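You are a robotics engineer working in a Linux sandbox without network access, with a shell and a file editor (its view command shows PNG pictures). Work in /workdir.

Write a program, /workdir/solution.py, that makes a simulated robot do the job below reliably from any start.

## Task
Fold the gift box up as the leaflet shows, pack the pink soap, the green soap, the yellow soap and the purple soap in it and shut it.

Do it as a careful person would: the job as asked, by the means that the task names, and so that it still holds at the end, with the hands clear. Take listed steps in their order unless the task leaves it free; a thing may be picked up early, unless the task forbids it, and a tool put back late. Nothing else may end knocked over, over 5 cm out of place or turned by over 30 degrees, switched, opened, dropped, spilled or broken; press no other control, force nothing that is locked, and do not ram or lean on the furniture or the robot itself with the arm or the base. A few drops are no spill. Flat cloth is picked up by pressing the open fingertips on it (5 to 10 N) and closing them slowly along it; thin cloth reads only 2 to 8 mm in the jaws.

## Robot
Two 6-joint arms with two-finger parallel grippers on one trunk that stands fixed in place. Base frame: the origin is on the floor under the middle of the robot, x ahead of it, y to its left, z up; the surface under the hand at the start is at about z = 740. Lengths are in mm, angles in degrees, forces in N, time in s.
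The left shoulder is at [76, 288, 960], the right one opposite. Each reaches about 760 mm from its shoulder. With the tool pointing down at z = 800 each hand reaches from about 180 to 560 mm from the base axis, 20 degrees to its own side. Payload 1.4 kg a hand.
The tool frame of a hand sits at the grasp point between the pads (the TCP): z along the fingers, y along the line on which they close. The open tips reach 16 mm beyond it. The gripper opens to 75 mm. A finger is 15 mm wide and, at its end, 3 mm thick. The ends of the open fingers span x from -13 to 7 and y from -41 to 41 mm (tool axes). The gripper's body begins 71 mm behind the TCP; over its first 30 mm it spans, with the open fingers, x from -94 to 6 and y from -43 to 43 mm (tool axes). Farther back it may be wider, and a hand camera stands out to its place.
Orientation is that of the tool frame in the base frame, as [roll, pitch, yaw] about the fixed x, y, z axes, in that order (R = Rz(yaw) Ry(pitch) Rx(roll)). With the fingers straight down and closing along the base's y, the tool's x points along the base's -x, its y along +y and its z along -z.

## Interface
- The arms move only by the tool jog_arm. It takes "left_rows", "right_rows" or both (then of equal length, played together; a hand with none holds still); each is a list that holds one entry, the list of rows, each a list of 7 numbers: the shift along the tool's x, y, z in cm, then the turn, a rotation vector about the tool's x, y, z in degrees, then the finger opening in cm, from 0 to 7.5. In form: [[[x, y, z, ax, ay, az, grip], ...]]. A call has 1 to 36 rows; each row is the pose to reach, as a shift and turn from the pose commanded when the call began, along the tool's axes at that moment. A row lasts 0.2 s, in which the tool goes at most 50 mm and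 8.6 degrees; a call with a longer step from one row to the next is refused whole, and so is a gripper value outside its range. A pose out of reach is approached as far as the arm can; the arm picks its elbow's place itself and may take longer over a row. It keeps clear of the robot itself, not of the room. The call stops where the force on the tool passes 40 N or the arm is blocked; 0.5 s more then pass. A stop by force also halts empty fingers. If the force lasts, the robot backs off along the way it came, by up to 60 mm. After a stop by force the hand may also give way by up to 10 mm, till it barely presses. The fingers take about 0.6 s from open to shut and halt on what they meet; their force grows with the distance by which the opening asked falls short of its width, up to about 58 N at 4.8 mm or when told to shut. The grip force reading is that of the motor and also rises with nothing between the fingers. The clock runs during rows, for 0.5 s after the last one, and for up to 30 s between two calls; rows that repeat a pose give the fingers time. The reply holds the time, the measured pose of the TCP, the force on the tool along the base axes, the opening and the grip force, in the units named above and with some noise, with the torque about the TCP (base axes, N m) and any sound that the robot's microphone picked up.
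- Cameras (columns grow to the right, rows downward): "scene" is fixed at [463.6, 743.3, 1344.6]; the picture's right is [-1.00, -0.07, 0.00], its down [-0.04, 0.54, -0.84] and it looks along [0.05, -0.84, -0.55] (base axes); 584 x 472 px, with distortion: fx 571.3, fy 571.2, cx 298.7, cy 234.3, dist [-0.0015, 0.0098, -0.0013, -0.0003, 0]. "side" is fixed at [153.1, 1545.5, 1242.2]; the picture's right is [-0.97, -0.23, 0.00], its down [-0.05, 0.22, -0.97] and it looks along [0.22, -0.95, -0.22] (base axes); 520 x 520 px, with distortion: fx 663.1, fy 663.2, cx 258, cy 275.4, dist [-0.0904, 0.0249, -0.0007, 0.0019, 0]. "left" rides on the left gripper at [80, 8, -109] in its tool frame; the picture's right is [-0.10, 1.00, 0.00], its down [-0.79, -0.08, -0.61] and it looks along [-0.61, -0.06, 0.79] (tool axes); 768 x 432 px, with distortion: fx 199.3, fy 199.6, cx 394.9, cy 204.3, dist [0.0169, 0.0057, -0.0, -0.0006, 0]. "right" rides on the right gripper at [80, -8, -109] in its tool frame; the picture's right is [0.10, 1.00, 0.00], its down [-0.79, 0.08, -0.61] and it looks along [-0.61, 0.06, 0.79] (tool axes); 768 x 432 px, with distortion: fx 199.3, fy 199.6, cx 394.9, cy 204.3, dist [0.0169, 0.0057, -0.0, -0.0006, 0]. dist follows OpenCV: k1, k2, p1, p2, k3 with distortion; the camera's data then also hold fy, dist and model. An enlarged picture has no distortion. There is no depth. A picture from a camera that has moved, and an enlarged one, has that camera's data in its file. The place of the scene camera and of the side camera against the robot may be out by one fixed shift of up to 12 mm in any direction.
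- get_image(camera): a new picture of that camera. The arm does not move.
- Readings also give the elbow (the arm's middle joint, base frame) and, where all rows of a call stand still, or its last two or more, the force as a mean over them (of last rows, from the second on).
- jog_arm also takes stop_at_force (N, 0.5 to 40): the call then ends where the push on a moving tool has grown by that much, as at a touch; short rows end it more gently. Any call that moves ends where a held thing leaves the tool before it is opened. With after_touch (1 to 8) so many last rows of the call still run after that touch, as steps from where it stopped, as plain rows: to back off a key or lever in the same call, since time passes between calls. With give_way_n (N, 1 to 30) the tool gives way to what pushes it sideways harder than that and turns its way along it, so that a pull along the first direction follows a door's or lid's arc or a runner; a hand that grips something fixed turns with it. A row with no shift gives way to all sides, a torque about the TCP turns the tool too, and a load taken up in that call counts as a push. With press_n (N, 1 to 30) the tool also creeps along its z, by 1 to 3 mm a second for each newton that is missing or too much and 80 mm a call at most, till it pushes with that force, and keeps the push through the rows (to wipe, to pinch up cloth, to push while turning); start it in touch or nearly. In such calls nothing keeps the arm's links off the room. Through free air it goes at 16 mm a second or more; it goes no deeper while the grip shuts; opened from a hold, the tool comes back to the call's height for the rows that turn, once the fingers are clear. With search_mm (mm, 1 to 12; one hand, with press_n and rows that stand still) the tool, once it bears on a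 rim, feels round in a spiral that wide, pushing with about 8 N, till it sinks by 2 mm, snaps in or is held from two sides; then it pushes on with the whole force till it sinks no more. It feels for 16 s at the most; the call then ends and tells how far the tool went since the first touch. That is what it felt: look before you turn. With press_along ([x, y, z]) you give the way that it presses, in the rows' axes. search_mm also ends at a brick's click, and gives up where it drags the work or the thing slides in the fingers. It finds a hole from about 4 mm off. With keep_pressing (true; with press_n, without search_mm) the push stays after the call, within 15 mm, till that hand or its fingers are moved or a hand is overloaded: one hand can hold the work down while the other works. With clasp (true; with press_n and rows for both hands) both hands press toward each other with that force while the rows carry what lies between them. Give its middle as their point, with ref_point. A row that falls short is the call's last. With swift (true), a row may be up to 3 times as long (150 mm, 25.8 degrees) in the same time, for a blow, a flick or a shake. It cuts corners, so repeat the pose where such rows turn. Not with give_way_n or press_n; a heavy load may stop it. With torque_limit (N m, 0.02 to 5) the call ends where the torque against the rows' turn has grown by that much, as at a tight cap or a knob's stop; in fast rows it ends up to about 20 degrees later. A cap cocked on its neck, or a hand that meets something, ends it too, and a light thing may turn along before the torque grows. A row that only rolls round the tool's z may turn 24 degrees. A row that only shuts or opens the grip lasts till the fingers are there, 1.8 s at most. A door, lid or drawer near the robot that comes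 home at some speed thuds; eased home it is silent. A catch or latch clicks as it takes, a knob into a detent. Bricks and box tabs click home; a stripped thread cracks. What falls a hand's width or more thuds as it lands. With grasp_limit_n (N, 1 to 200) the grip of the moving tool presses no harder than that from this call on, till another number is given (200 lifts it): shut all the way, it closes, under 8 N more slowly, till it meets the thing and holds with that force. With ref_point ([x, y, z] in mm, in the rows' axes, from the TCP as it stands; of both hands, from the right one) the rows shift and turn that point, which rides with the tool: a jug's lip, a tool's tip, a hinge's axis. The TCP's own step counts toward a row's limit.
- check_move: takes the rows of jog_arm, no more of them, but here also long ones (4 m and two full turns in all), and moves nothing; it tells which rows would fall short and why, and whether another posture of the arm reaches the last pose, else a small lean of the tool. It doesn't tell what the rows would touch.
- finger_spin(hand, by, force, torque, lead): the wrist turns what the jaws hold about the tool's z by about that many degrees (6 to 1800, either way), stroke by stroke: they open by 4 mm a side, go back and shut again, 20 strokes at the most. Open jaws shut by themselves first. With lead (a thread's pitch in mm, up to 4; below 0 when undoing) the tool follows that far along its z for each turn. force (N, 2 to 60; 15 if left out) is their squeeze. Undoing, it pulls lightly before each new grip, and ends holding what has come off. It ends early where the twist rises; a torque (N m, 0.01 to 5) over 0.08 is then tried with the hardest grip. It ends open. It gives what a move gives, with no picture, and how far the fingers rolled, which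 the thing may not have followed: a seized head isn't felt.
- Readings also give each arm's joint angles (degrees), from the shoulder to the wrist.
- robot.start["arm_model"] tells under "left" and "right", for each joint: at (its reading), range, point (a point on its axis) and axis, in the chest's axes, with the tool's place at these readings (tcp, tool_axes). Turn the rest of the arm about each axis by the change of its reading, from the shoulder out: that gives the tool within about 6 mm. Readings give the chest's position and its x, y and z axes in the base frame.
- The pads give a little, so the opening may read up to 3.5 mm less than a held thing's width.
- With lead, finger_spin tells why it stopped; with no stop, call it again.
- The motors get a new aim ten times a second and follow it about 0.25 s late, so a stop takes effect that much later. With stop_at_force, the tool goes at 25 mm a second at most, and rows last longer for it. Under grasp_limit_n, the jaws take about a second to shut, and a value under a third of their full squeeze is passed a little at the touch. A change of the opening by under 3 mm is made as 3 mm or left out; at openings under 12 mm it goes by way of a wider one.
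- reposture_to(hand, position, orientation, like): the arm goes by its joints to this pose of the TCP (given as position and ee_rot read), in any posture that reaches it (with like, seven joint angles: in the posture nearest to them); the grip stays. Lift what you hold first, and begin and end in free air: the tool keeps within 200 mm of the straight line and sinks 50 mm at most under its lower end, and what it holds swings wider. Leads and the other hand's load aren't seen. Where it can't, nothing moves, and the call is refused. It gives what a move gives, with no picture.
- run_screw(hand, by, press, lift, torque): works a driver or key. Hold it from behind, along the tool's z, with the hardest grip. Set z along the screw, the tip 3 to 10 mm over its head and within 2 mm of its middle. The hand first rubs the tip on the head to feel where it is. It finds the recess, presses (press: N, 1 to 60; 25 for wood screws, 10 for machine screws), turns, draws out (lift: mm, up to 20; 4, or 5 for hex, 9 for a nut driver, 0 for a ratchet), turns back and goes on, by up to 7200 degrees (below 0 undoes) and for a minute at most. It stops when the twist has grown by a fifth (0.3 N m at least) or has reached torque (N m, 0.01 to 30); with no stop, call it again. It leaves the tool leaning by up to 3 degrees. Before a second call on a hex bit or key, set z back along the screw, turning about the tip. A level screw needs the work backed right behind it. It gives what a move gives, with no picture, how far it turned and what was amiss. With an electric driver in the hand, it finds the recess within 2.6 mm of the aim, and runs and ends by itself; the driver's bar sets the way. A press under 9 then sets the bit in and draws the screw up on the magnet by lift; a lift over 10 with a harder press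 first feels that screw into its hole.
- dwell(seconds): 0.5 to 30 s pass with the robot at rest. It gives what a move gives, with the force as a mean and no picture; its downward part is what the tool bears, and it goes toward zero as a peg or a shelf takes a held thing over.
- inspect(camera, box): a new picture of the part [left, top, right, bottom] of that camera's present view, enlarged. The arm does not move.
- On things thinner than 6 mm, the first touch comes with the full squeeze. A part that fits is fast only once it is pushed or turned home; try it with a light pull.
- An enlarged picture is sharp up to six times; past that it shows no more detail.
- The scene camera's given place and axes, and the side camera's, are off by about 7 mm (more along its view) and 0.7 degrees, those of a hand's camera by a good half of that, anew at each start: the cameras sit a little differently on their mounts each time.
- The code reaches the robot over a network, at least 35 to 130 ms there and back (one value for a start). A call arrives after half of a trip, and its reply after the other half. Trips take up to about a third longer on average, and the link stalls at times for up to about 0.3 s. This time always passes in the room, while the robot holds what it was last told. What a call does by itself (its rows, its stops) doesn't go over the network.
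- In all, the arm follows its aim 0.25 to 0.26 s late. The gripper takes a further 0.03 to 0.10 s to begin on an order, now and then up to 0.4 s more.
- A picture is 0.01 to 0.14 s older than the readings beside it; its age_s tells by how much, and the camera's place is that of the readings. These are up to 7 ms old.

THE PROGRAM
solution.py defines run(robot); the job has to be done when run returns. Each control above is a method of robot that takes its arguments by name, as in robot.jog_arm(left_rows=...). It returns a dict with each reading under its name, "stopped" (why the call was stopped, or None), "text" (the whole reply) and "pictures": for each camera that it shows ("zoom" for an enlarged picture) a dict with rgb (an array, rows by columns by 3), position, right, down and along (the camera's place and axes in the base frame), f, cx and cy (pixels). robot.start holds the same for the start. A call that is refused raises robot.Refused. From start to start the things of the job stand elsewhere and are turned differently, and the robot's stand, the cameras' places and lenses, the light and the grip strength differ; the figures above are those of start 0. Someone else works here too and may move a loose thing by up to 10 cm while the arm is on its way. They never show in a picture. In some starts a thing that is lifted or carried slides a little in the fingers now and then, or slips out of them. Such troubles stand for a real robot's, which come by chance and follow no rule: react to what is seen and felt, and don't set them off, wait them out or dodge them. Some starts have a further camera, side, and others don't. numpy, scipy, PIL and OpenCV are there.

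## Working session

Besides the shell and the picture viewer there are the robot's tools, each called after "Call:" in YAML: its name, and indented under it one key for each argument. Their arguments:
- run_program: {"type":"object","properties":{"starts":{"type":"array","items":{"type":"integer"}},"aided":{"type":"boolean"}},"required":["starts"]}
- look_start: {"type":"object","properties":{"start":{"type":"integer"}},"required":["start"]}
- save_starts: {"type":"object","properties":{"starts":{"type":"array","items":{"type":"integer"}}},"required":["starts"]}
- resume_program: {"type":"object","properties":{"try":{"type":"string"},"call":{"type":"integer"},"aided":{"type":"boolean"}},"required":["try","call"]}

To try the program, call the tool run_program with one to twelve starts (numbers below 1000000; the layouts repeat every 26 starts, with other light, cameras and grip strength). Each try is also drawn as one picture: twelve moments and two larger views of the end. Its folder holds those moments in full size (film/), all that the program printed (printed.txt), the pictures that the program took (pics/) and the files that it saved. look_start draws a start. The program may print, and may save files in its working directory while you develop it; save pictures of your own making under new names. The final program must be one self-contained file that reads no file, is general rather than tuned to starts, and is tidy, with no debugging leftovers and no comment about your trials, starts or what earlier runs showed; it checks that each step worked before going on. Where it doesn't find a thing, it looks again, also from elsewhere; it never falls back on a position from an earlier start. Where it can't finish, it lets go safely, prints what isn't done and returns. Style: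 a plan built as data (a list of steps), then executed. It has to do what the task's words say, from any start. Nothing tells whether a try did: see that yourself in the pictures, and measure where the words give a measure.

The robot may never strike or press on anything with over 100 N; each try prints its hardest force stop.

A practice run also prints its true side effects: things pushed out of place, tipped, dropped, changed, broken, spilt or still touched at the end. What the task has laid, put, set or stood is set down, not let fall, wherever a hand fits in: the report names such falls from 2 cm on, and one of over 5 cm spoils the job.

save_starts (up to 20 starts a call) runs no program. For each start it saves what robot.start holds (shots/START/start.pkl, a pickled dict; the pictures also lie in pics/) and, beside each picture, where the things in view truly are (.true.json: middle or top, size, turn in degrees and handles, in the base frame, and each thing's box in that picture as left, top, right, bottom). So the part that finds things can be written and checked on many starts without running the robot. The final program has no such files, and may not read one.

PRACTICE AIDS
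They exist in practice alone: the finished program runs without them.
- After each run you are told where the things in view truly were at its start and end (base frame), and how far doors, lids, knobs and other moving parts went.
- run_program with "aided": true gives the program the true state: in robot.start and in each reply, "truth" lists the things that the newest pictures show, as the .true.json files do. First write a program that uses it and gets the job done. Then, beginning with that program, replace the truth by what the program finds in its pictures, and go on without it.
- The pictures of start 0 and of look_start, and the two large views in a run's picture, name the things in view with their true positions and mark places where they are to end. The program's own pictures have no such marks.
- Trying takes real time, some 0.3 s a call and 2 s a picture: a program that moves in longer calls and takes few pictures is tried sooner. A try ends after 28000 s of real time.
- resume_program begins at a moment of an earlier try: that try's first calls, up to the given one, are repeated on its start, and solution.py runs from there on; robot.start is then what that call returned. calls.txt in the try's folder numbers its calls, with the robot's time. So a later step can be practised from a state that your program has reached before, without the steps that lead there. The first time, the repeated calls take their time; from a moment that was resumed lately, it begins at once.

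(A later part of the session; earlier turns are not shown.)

```bash
cd /workdir && wc -l src/*.py
```

```text
  137 src/a_geometry.py
  318 src/b_arms.py
  148 src/c_box.py
  283 src/d_vision.py
   55 src/e_table.py
  245 src/f_work.py
  190 src/g_planner.py
  543 src/h_folding.py
   87 src/z_plan.py
 2006 total
```

```bash
cd /workdir && cat src/h_folding.py
```

```text
# ---------------------------------------------------------------- the steps of the folding

# Points on the outside of two closed fingers, from their end; the first four are its corners.
NIB = np.array([(x, side * (2.5 + 0.18 * back), -back) for back in range(0, 48, 3)
                for side in (-1, 1) for x in (-6 - 0.85 * back, 6)])
TILTS = list(itertools.product((90, 270), range(-30, 31, 10)))  # (closing, tilt) for leaning()


def sign_of(name):
    return 1 if name.startswith('right') else -1


def contact(angles, name, place, axes):
    """With closed fingers ending by a place on a panel, the point of them that touches it."""
    nib = NIB @ axes.T @ panel_frame(angles, name)[0]
    on_panel = panel_at(nib + vec(*place, 0)) == INDEX[name]
    on_panel[:4] = True
    return nib[on_panel][nib[on_panel, 2].argmax()]


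def touching(angles, name, place, axes, push=0.0, off=0.0):
    """Closed fingers that push on the outside of a panel, or keep so far off it."""
    turn, origin = panel_frame(angles, name)
    depth = CARD / 2 + off + contact(angles, name, place, axes)[2]
    return Aim(origin + turn @ vec(*place, -depth), axes, force=push * turn[:, 2])


def standing(point, axes, push=0.0):
    """Closed fingers that press down on a level spot."""
    return Aim(point - UP * (NIB[:4] @ axes[2]).min(), axes, force=-UP * push)


def above(aim, height):
    return aim.unloaded().shifted(UP * height)


def side_grip(side, along, tilt, flip, angle=88.0):
    """Fingers shut on a side that stands at an angle."""
    axes, origin = panel_frame({side: angle}, side)
    c, s = cos_sin(tilt)
    fingers = axes @ vec(-sign_of(side) * c, s, 0)
    point = origin + axes @ vec(112 * sign_of(side), along, 0)
    return Aim(point, tool_axes(fingers, axes[:, 2])).flipped(flip)


def side_ways(box, side, along=0, tilts=(-30, -15, 0, 15, 30), more=lambda grip: []):
    ways = []
    for tilt, flip in itertools.product(tilts, (False, True)):
        detail = side, along, tilt, flip
        grip = side_grip(*detail, box.angles[side]).but(gap=35)
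        aims = [grip.drawn_back(45), grip, *more(side_grip(*detail))]
        ways.append(Way(0.1 * abs(tilt), aims, detail))
    return ways


def take_side(work, hand):
    """Grip a side and stand it upright."""
    hand.grasp(side_grip(*hand.way.detail, work.box.angles[hand.way.detail[0]]))
    grip = side_grip(*hand.way.detail)
    hand.follow(grip)
    if hand.arm.gap > 7:
        raise Setback('the side is not between the fingers')
    return grip


class Step:
    """A step of the plan.

    done() tells whether it still needs doing. options() lists how it could be done, each
    as the ways of one hand, or of a hand before and a hand behind the box. act() does it
    with the hands at the first aims of their ways, and leaves them clear of the box.
    loose names the creases that may move far meanwhile.
    """
    loose = ()

    def prepare(self, work):
        """Find out what options() needs to know."""


@dataclass(frozen=True, eq=False)
class Slide(Step):
    """Slide the box through some poses, by a side if one stands and else by pressing on it."""
    turning: bool
    poses: np.ndarray = None

    def options(self, work):
        if self.turning:
            return [([way for side in ('left side', 'right side') if work.box.angles[side] > 55
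                      for way in side_ways(work.box, side)],)]
        tips = [standing(vec(0, along, CARD), leaning(toward, 15, closing), 8)
                for along in (25,) for toward in range(0, 360, 90) for closing in range(0, 360, 90)]
        return [([Way(0, [above(tip, 30), tip], (tip,)) for tip in tips],)]

    def act(self, work, hand):
        shifts = np.unwrap(self.poses - self.poses[0], period=360, axis=0)
        shifts[1:-1] = (shifts[:-2] + shifts[1:-1] + shifts[2:]) / 3
        poses = work.box.pose + shifts
        if self.turning:
            grip = take_side(work, hand)
            way = [grip.placed(*placement(pose)) for pose in poses]
        else:
            tip, = hand.way.detail
            hand.follow(above(tip, 0), tip)
            way = []
            for pose, heading in zip(poses, np.gradient(poses, axis=0)):
                aim = tip.placed(*placement(pose))
                way.append(aim.but(force=aim.force + 4.4 * heading / norm(heading)))
        work.move({hand.arm: way})
        work.box = Box(poses[-1], work.box.angles)
        hand.let_go(30 if self.turning else 0)


@dataclass(frozen=True)
class Pinch(Step):
    """Crease a panel that hangs on one which lies on the table.

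    One fingertip pins the lying panel while the other pushes the edge in and up. Card
    springs back, so this takes several strokes; the last folds it as far as `over`.
    """
    name: str
    along: float
    length: float
    squeeze: float
    over: float
    rest: float

    def __str__(self):
        return f'fold the {self.name} up'

    @property
    def loose(self):
        return (self.name,)

    def done(self, work):
        return work.box.angles[self.name] >= self.rest

    def aim(self, flip, inset, lean, gap, press=0.0, outer=0.0, told=None, inward=0.0):
        """The inner tip on the card, inset from the crease, and the outer raised by the lean."""
        _, crease, axis, _ = PANELS[self.name]
        out = np.cross(UP, axis)
        c, s = cos_sin(lean)
        return Aim(crease + Y * self.along - out * inset + UP * CARD,
                   tool_axes(out * s - UP * c, out * c + UP * s), told or gap, TIP - Y * gap / 2,
                   -UP * (press + outer) - out * inward,
                   np.cross(out * gap, -UP * outer) / 1000).flipped(flip)

    def stance(self, angle):
        """How far out and how high the panel's edge is, and where the inner tip goes."""
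        c, s = cos_sin(angle)
        out = max(self.length * c, 0) + CARD / 2 * s
        return out, self.length * s, min(69 - out, self.length + 16)

    def forces(self, effort=1.0):
        """Squeeze, press on the inner tip and push toward it."""
        squeeze = self.squeeze * effort
        return squeeze, 10 + 1.08 * squeeze, 0.36 * squeeze

    def folding(self, flip, inset, angle):
        """The outer tip on the face of the panel, which is folded over to an angle."""
        _, press, inward = self.forces()
        c, s = cos_sin(angle)
        radius = min(28, 0.45 * inset + 3)
        x, z = inset + radius * c + CARD / 2 * s, radius * s - CARD / 2 * (1 + c)
        gap = np.hypot(x, z)
        return self.aim(flip, inset, np.degrees(np.arctan2(z, x)), gap, 0.8 * press,
                        told=gap - 2, inward=inward / 2)

    def options(self, work):
        _, height, inset = self.stance(work.box.angles[self.name])
        _, press, inward = self.forces()
        ways = []
        for flip in (False, True):
            aims = [self.aim(flip, inset, lean, 75, press, inward=inward) for lean in (-2, 22)]
            last = self.folding(flip, max(inset, self.stance(55)[2]), 125)
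            ways.append(Way(0, [above(aims[0], height + 15), *aims, last], (flip,)))
        return [(ways,)]

    def act(self, work, hand):
        def aim(*values, **more):
            return self.aim(*hand.way.detail, inset, *values, **more)

        def spanning(lean):
            c, s = cos_sin(lean)
            gap = inset * c + np.sqrt(max(0, self.length ** 2 - (height + inset * s + CARD / 2) ** 2))
            return aim(lean, gap, press, told=gap - 15, inward=inward)

        before = work.box.angles[self.name]
        out, height, inset = self.stance(before)
        squeeze, press, inward = self.forces((1, 1.15, 0.9, 1.3)[work.setbacks[self] % 4])
        hand.follow(above(aim(-2, 75), 6), aim(-2, 75), aim(-2, 75, 9, 9), step=10)
        dev.note('down', hand)  #D
        hand.tie(aim(-2, 75), turn=True)
        if before < 40:
            hand.follow(aim(-2, 75, press, 3), *[aim(-2, 72, press, 3, 60, inward)] * 3,
                        grasp_limit_n=squeeze + 2)
            dev.note('squeezed', hand, self.loose)  #D
            gap = min(75, hand.arm.gap + 1.5)
            inset = gap - out
            hand.tie(aim(-2, gap))
            hand.follow(*map(spanning, np.linspace(0, 22, 12)), grasp_limit_n=squeeze)
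            if before > 14:
                gap = (inset + 4) / cos_sin(22)[0]
                hand.follow(aim(22, gap, press, told=gap - 2, inward=inward), step=4)
        else:
            upright = aim(8, inset + 8, 0.8 * press, told=inset + 6, inward=inward / 2)
            over = [self.folding(*hand.way.detail, inset, angle)
                    for angle in np.linspace(min(115, self.over), self.over, 5)]
            hand.follow(upright, *over, grasp_limit_n=16, step=6)
        work.wait(3)
        dev.note('held', hand, self.loose)  #D
        hand.tie(aim(21, hand.arm.gap))
        hand.follow(aim(21, 75, 0.6 * press), grasp_limit_n=200, step=4)
        hand.tie(aim(21, 75))
        hand.follow(aim(21, 75), above(aim(10, 75), 65), step=25)


@dataclass(frozen=True)
class Ear(Step):
    """Sweep an ear in with closed fingers while the other hand pins the far end of the blank.

    That bends the side out, so the fingers then push it upright again.
    """
    name: str

    def __str__(self):
        return f'fold the {self.name} in'

    @property
    def side(self):
        return PANELS[self.name][0]

    @property
    def loose(self):
        return (self.name,)

    @property
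    def end(self):
        return -1 if 'front' in self.name else 1

    def done(self, work):
        return min(work.box.angles[self.name], work.box.angles[self.side] + 3) >= 75

    def spot(self, box, angle):
        """The folds at which the ear is met at an angle, and the place on it to push."""
        side = np.interp(angle, [0, 10, 90, 150], [box.angles[self.side], 84, 82, 76])
        place = (sign_of(self.name) * np.interp(angle, [30, 120], [104, 114]),
                 self.end * np.interp(angle, [0, 70], [110 - 2 * self.end, 100]))
        return {self.name: angle, self.side: side}, self.name, place

    def sweep(self, box, axes, count):
        begin = box.angles[self.name]
        aims = [touching(*self.spot(box, angle), axes) for angle in np.linspace(begin, 152, count)]
        near = touching(*self.spot(box, begin), axes, off=10)
        return [above(near, 50), near, *aims]

    def nudge(self, axes):
        place = 118 * sign_of(self.name), 25 * self.end
        near = touching({self.side: 66}, self.side, place, axes, off=8)
        return [above(near, 45), near, touching({self.side: 94}, self.side, place, axes, 3)]

    def leverage(self, box, axes, angle):
        """How much a push tips the side over for what it folds the ear."""
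        angles, name, place = self.spot(box, angle)
        angles[self.side] = 87 if angle < 90 else angles[self.side]
        x, y = abs(contact(angles, name, place, axes)[:2] + place)
        return (x - 86.5) / (y - 58)

    def options(self, work):
        box, sweeps = work.box, []
        for toward, lean, closing in itertools.product(range(0, 360, 45), (12, 24), range(0, 360, 45)):
            axes = leaning(toward, lean, closing)
            early, later, last = (self.leverage(box, axes, angle) for angle in (5, 25, 152))
            sweeps.append((25 * max(early, later) + 8 * last + 0.1 * lean, axes))
        least = min(cost for cost, _ in sweeps)
        sweeps = [Way(cost - least, self.sweep(box, axes, 3) + self.nudge(axes)[1:], (axes,))
                  for cost, axes in sweeps if cost < least + 9]
        pins = []
        for off, lean, closing in itertools.product((-40, 0, 40), (10, 25), range(0, 360, 45)):
            pin = standing(vec(0, -128 * self.end, CARD), leaning(off - 90 * self.end, lean, closing), 20)
            pins.append(Way(0.03 * abs(off), [above(pin, 30), pin], (pin,)))
        return [(sweeps, pins)[::-self.end]]

    def act(self, work, *hands):
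        sweeper, holder = hands[::-self.end]
        (axes,), (pin,) = sweeper.way.detail, holder.way.detail
        holder.follow(above(pin, 0), pin, step=15)
        aims = self.sweep(work.box, axes, 14)
        sweeper.follow(*aims[:2], step=15)
        sweeper.follow(*aims[2:4], step=5)
        sweeper.follow(*aims[4:])
        work.wait(3)
        dev.note('swept', sweeper, (self.name, self.side))  #D
        back = [touching(*self.spot(work.box, angle), axes) for angle in np.linspace(152, 80, 8)]
        over, near, upright = self.nudge(axes)
        sweeper.follow(*back, above(back[-1], 50), over, near)
        sweeper.follow(upright, upright, step=6)
        dev.note('nudged', sweeper, (self.name, self.side))  #D
        sweeper.follow(near, over)
        holder.let_go(0)
        work.box = work.box.bent({self.name: 82.0, self.side: 79.0})


class Roll(Step):
    """Raise the front wall and roll its end in over the ears.

    The hand behind lifts the box by a side, so that the other can get a fingertip under
    the card, and then holds it down.
    """
    loose = ('front wall', 'inner wall')

    def __str__(self):
        return 'roll the front wall over the ears'

    def done(self, work):
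        angles = work.box.angles
        return work.clicks or angles['front wall'] > 80 and angles['wall top'] + angles['inner wall'] > 160

    @staticmethod
    def folds(wall, roll):
        top = min(max(roll / 2, roll - 11), 90)
        return {'front wall': wall, 'wall top': top, 'inner wall': roll - top}

    def strokes(self, x, closing, tilt):
        """The aims that go under the card, that raise it and that roll it in."""
        def pushing(wall, roll, lean, push):
            axes = leaning(-90, lean, closing, tilt)
            return touching(self.folds(wall, roll), 'inner wall', (x, -146), axes, push)

        def rolling(roll, lean, spare):
            turn, origin = panel_frame(self.folds(90, roll), 'inner wall')
            point = origin + turn @ vec(x, -146, -CARD / 2)
            gap = 45 if roll < 80 else (point[1] + 63) / cos_sin(lean)[0]
            tip = TIP + Y * cos_sin(closing)[1] * (gap + max(0, spare)) / 2
            return Aim(point, leaning(-90, lean, closing, tilt), gap + spare, tip,
                       7 * (turn[:, 2] if roll <= 100 else -UP))

        low = leaning(-90, 40, closing, tilt)
        under = [Aim(vec(x, -183, 10), low), Aim(vec(x, -153, 9), low),
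                 Aim(vec(x, -149, 14), low, force=Y + UP)]
        up = [pushing(*values) for values in (
            (20, 20, 40, 2.5), (30, 21, 38, 2.5), (40, 22, 35, 2.5), (50, 22, 32, 2.5),
            (60, 22, 30, 2.5), (70, 22, 30, 2.5), (80, 22, 30, 3), (91, 24, 30, 5.5))]
        over = [rolling(*values) for values in (
            (40, 30, 15), (65, 28, 15), (90, 25, 18), (105, 20, 6), (120, 15, 0), (135, 10, -3),
            (150, 5, -3), (165, 2, -4), (180, 0, -4))]
        return under, up, over

    def options(self, work):
        options = []
        for side in ('left side', 'right side'):
            rolls = []
            for closing, tilt in TILTS:
                detail = 15 * sign_of(side), closing, tilt
                under, up, over = self.strokes(*detail)
                aims = [above(under[0], 40), under[0], up[3], up[-1], over[2], over[5], over[-1]]
                rolls.append(Way(0.2 * abs(tilt), aims, detail))
            holds = side_ways(work.box, side, 22, (-30,),
                              lambda grip: [above(grip, 38), grip.but(force=-20 * UP)])
            options.append((rolls, holds))
        return options

    def act(self, work, roller, holder):
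        under, up, over = self.strokes(*roller.way.detail)
        grip = take_side(work, holder)
        holder.follow(above(grip, 38))
        roller.follow(*under[:2])
        roller.follow_with(holder, [grip, grip.but(force=-20 * UP)], under[2], step=8)
        dev.note('under', roller, ROLLED)  #D
        roller.follow(*up, step=8)
        dev.note('up', roller, ROLLED)  #D
        roller.follow(over[0], step=8)
        roller.follow(*over[1:3], step=8, grasp_limit_n=25)
        dev.note('90', roller, ROLLED)  #D
        roller.follow(*over[3:], step=4)
        roller.follow(*[over[-1].but(gap=0)] * 3, grasp_limit_n=45)
        dev.note('rolled', roller, ROLLED)  #D
        roller.let_go()
        holder.let_go()
        work.box = work.box.bent({'front wall': 90.0, 'wall top': 80.0, 'inner wall': 99.0})


class Lock(Step):
    """Press on the roll until both of its tabs have clicked into their slots."""

    def __str__(self):
        return 'click the tabs into their slots'

    def done(self, work):
        return work.clicks >= 2

    def options(self, work):
        x = (0, 45, -45)[work.tries[self] % 3]
        tips = [standing(vec(x, -57, RIM), leaning(90, 5, closing, tilt), 24)
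                for closing in (0, 180) for tilt in (0,)]
        return [([Way(0, [above(tip, 25), tip], (tip,)) for tip in tips],)]

    def act(self, work, hand):
        tip, = hand.way.detail
        hand.follow(above(tip, 2), tip.but(force=tip.force / 2))
        hand.follow(tip, tip)
        dev.note('pressed', hand, ROLLED)  #D
        hand.let_go(0)
        work.box = work.box.bent({'wall top': 90.0, 'inner wall': 90.0})


class BackWall(Step):
    """Raise the back wall.

    The hand in front tips the box by its front wall, so that the other can get a
    fingertip under the lid, and then holds it down.
    """
    loose = ('back wall', 'lid')

    def __str__(self):
        return 'raise the back wall'

    def done(self, work):
        return work.box.angles['back wall'] > 30

    @staticmethod
    def grips(closing, tilt):
        """The front wall held as the box lies, and with the box tipped forward."""
        grip = Aim(vec(0, -58.3, 20), leaning(0, 0, closing, tilt))
        pivot, turn = -63 * Y, rot(14 * X)
        return grip, grip.placed(pivot - turn @ pivot + 3 * UP, turn)

    @staticmethod
    def strokes(closing, tilt):
        """The aims that go under the lid, and those that raise it."""
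        low = leaning(90, 40, closing, tilt)
        under = [Aim(vec(0, 250, 10), low), Aim(vec(0, 206, 10), low),
                 Aim(vec(0, 203, 16), low, force=UP - Y)]
        up = [touching({'back wall': wall, 'lid': lid}, 'lid', (0, 109.6 + out), low, push)
              for wall, lid, out, push in (
                  (14, 9, 92, 1.5), (24, 12, 88, 1.5), (36, 14, 80, 2), (50, 15, 62, 2),
                  (64, 15, 42, 2.5), (76, 15, 32, 3), (86, 16, 28, 3.5))]
        return under, up

    def options(self, work):
        holds, lifts = [], []
        for detail in TILTS:
            (grip, tipped), (under, up) = self.grips(*detail), self.strokes(*detail)
            aims = [grip.but(gap=35).drawn_back(50), grip.but(force=-10 * UP), tipped]
            holds.append(Way(0.2 * abs(detail[1]), aims, detail))
            aims = [above(under[0], 70).shifted(25 * Y), up[3], under[0], up[-1]]
            lifts.append(Way(0.2 * abs(detail[1]), aims, detail))
        return [(holds, lifts)]

    def act(self, work, holder, lifter):
        (grip, tipped), (under, up) = self.grips(*holder.way.detail), self.strokes(*lifter.way.detail)
        holder.grasp(grip)
        holder.follow(tipped)
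        lifter.follow(under[0].shifted(25 * Y), *under[:2])
        lifter.follow_with(holder, [grip, grip.but(force=-10 * UP)], under[2], step=8)
        lifter.follow(*up, step=8)
        work.wait(3)
        dev.note('up', lifter, self.loose)  #D
        lifter.follow(up[-2].unloaded(), up[-3].unloaded(), up[-3].unloaded().shifted(90 * Y), step=10)
        holder.let_go()
        work.box = work.box.bent({'back wall': 45.0, 'lid': 10.0})


class Shut(Step):
    """Bring the lid over, tuck its flap in behind the front wall and press it home.

    The hand in front first holds the box and then pushes on the flap. The hand behind
    ends with both fingertips on the lid, the rear one holding the box down.
    """
    loose = ('back wall', 'lid')
    WALL, SPAN = 87, 62.0

    def __str__(self):
        return 'shut the lid'

    def done(self, work):
        return work.box.angles['back wall'] + work.box.angles['lid'] > 175

    def raised(self, slope):
        return {'back wall': self.WALL, 'lid': 180 - self.WALL - slope}

    def tucking(self, closing, tilt):
        """The aim that holds the box, and those that push the flap in as the lid sinks."""
        axes = leaning(-90, 45, closing, tilt)
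        pushes = [touching({**self.raised(slope), 'flap': flap}, 'flap', (0, 222.6 + out), axes, push, off)
                  for slope, flap, out, push, off in (
                      (28, 57, 26, 0, 12), (28, 60, 26, 0.5, 0), (28, 80, 26, 3, 0),
                      (27, 103, 27, 5.5, 0), (21, 101, 25, 5.8, 0), (14, 99, 21, 6.5, 0))]
        return Aim(vec(0, -58, RIM + 1), axes, force=2 * Y - 12 * UP), pushes

    def astride(self, closing, tilt, slope, pull, press, push):
        """Both tips on the lid: the rear one pulls and presses, the other pushes on the lid."""
        turn, origin = panel_frame(self.raised(slope), 'lid')
        tip = TIP + Y * cos_sin(closing)[1] * (self.SPAN / 2 + 1.2)
        return Aim(origin + turn @ vec(0, 118.2, -CARD / 2), leaning(90, slope, closing, tilt),
                   self.SPAN, tip, turn[:, 2] * push - Y * pull - UP * press,
                   np.cross(turn[:, 1] * (self.SPAN + 2.4), turn[:, 2] * push) / 1000)

    def swinging(self, box, closing, tilt):
        """The aims that swing the lid over the box with one tip, and set the other on it."""
        aims = []
        for wall, lid, lean, push, off in (
                (min(45, box.angles['back wall']), 8, 60, 0, 15), (55, 14, 56, 1, 0),
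                (70, 24, 48, 1.7, 0), (82, 36, 40, 2, 0), (87, 50, 32, 2.3, 0), (87, 64, 26, 2.5, 0)):
            turn, origin = panel_frame({'back wall': wall, 'lid': lid}, 'lid')
            tip = TIP - Y * cos_sin(closing)[1] * (self.SPAN / 2 + 1.2)
            aims.append(Aim(origin + turn @ vec(0, 120.6 + self.SPAN, -CARD / 2 - off),
                            leaning(90, lean, closing, tilt), self.SPAN, tip, push * turn[:, 2]))
        return [aims[0].shifted(30 * Y), *aims,
                self.astride(closing, tilt, 28, 0, 3, 2), self.astride(closing, tilt, 28, 0, 9, 1)]

    def options(self, work):
        tucks, swings = [], []
        for detail in TILTS:
            (hold, pushes), aims = self.tucking(*detail), self.swinging(work.box, *detail)
            tucks.append(Way(0.2 * abs(detail[1]), [above(hold, 25), hold, pushes[0], pushes[3]], detail))
            aims = [*aims[:2], aims[4], aims[-1], self.astride(*detail, 0, 0, 4, 7)]
            if abs(detail[1]) <= 10:
                swings.append(Way(0.5 * abs(detail[1]), aims, detail))
        return [(tucks, swings)]

    def act(self, work, tucker, closer):
        def astride(*values):
            return self.astride(*closer.way.detail, *values)

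        hold, pushes = self.tucking(*tucker.way.detail)
        tucker.follow(hold.unloaded(), hold)
        closer.follow(*self.swinging(work.box, *closer.way.detail), step=8)
        dev.note('swung', closer, LIDDED)  #D
        tucker.follow(hold.unloaded(), hold.unloaded().shifted(vec(0, -35, 2)),
                      pushes[0].shifted(vec(0, -25, -5)), pushes[0])
        for push, slope in zip(pushes[1:], (28, 28, 27, 21, 14)):
            tucker.follow_with(closer, [astride(slope, 0.6 * push.force[1], 9, 1.5)], push, step=5)
            dev.note('push', tucker, LIDDED)  #D
        away = [pushes[-1].unloaded().shifted(shift) for shift in (vec(0, -4, 1), vec(0, -50, 30))]
        tucker.follow_with(closer, [astride(13, 0, 9, 3)] * 2, *away, step=8)
        dev.note('out', closer, LIDDED)  #D
        closer.follow(astride(6, 0, 6, 5), astride(0, 0, 4, 7), step=4, turn=2)
        work.wait(3)
        dev.note('home', closer, LIDDED)  #D
        closer.let_go(self.SPAN)
        work.box = work.box.bent({'back wall': 88.0, 'lid': 92.0, 'flap': 86.0})
```

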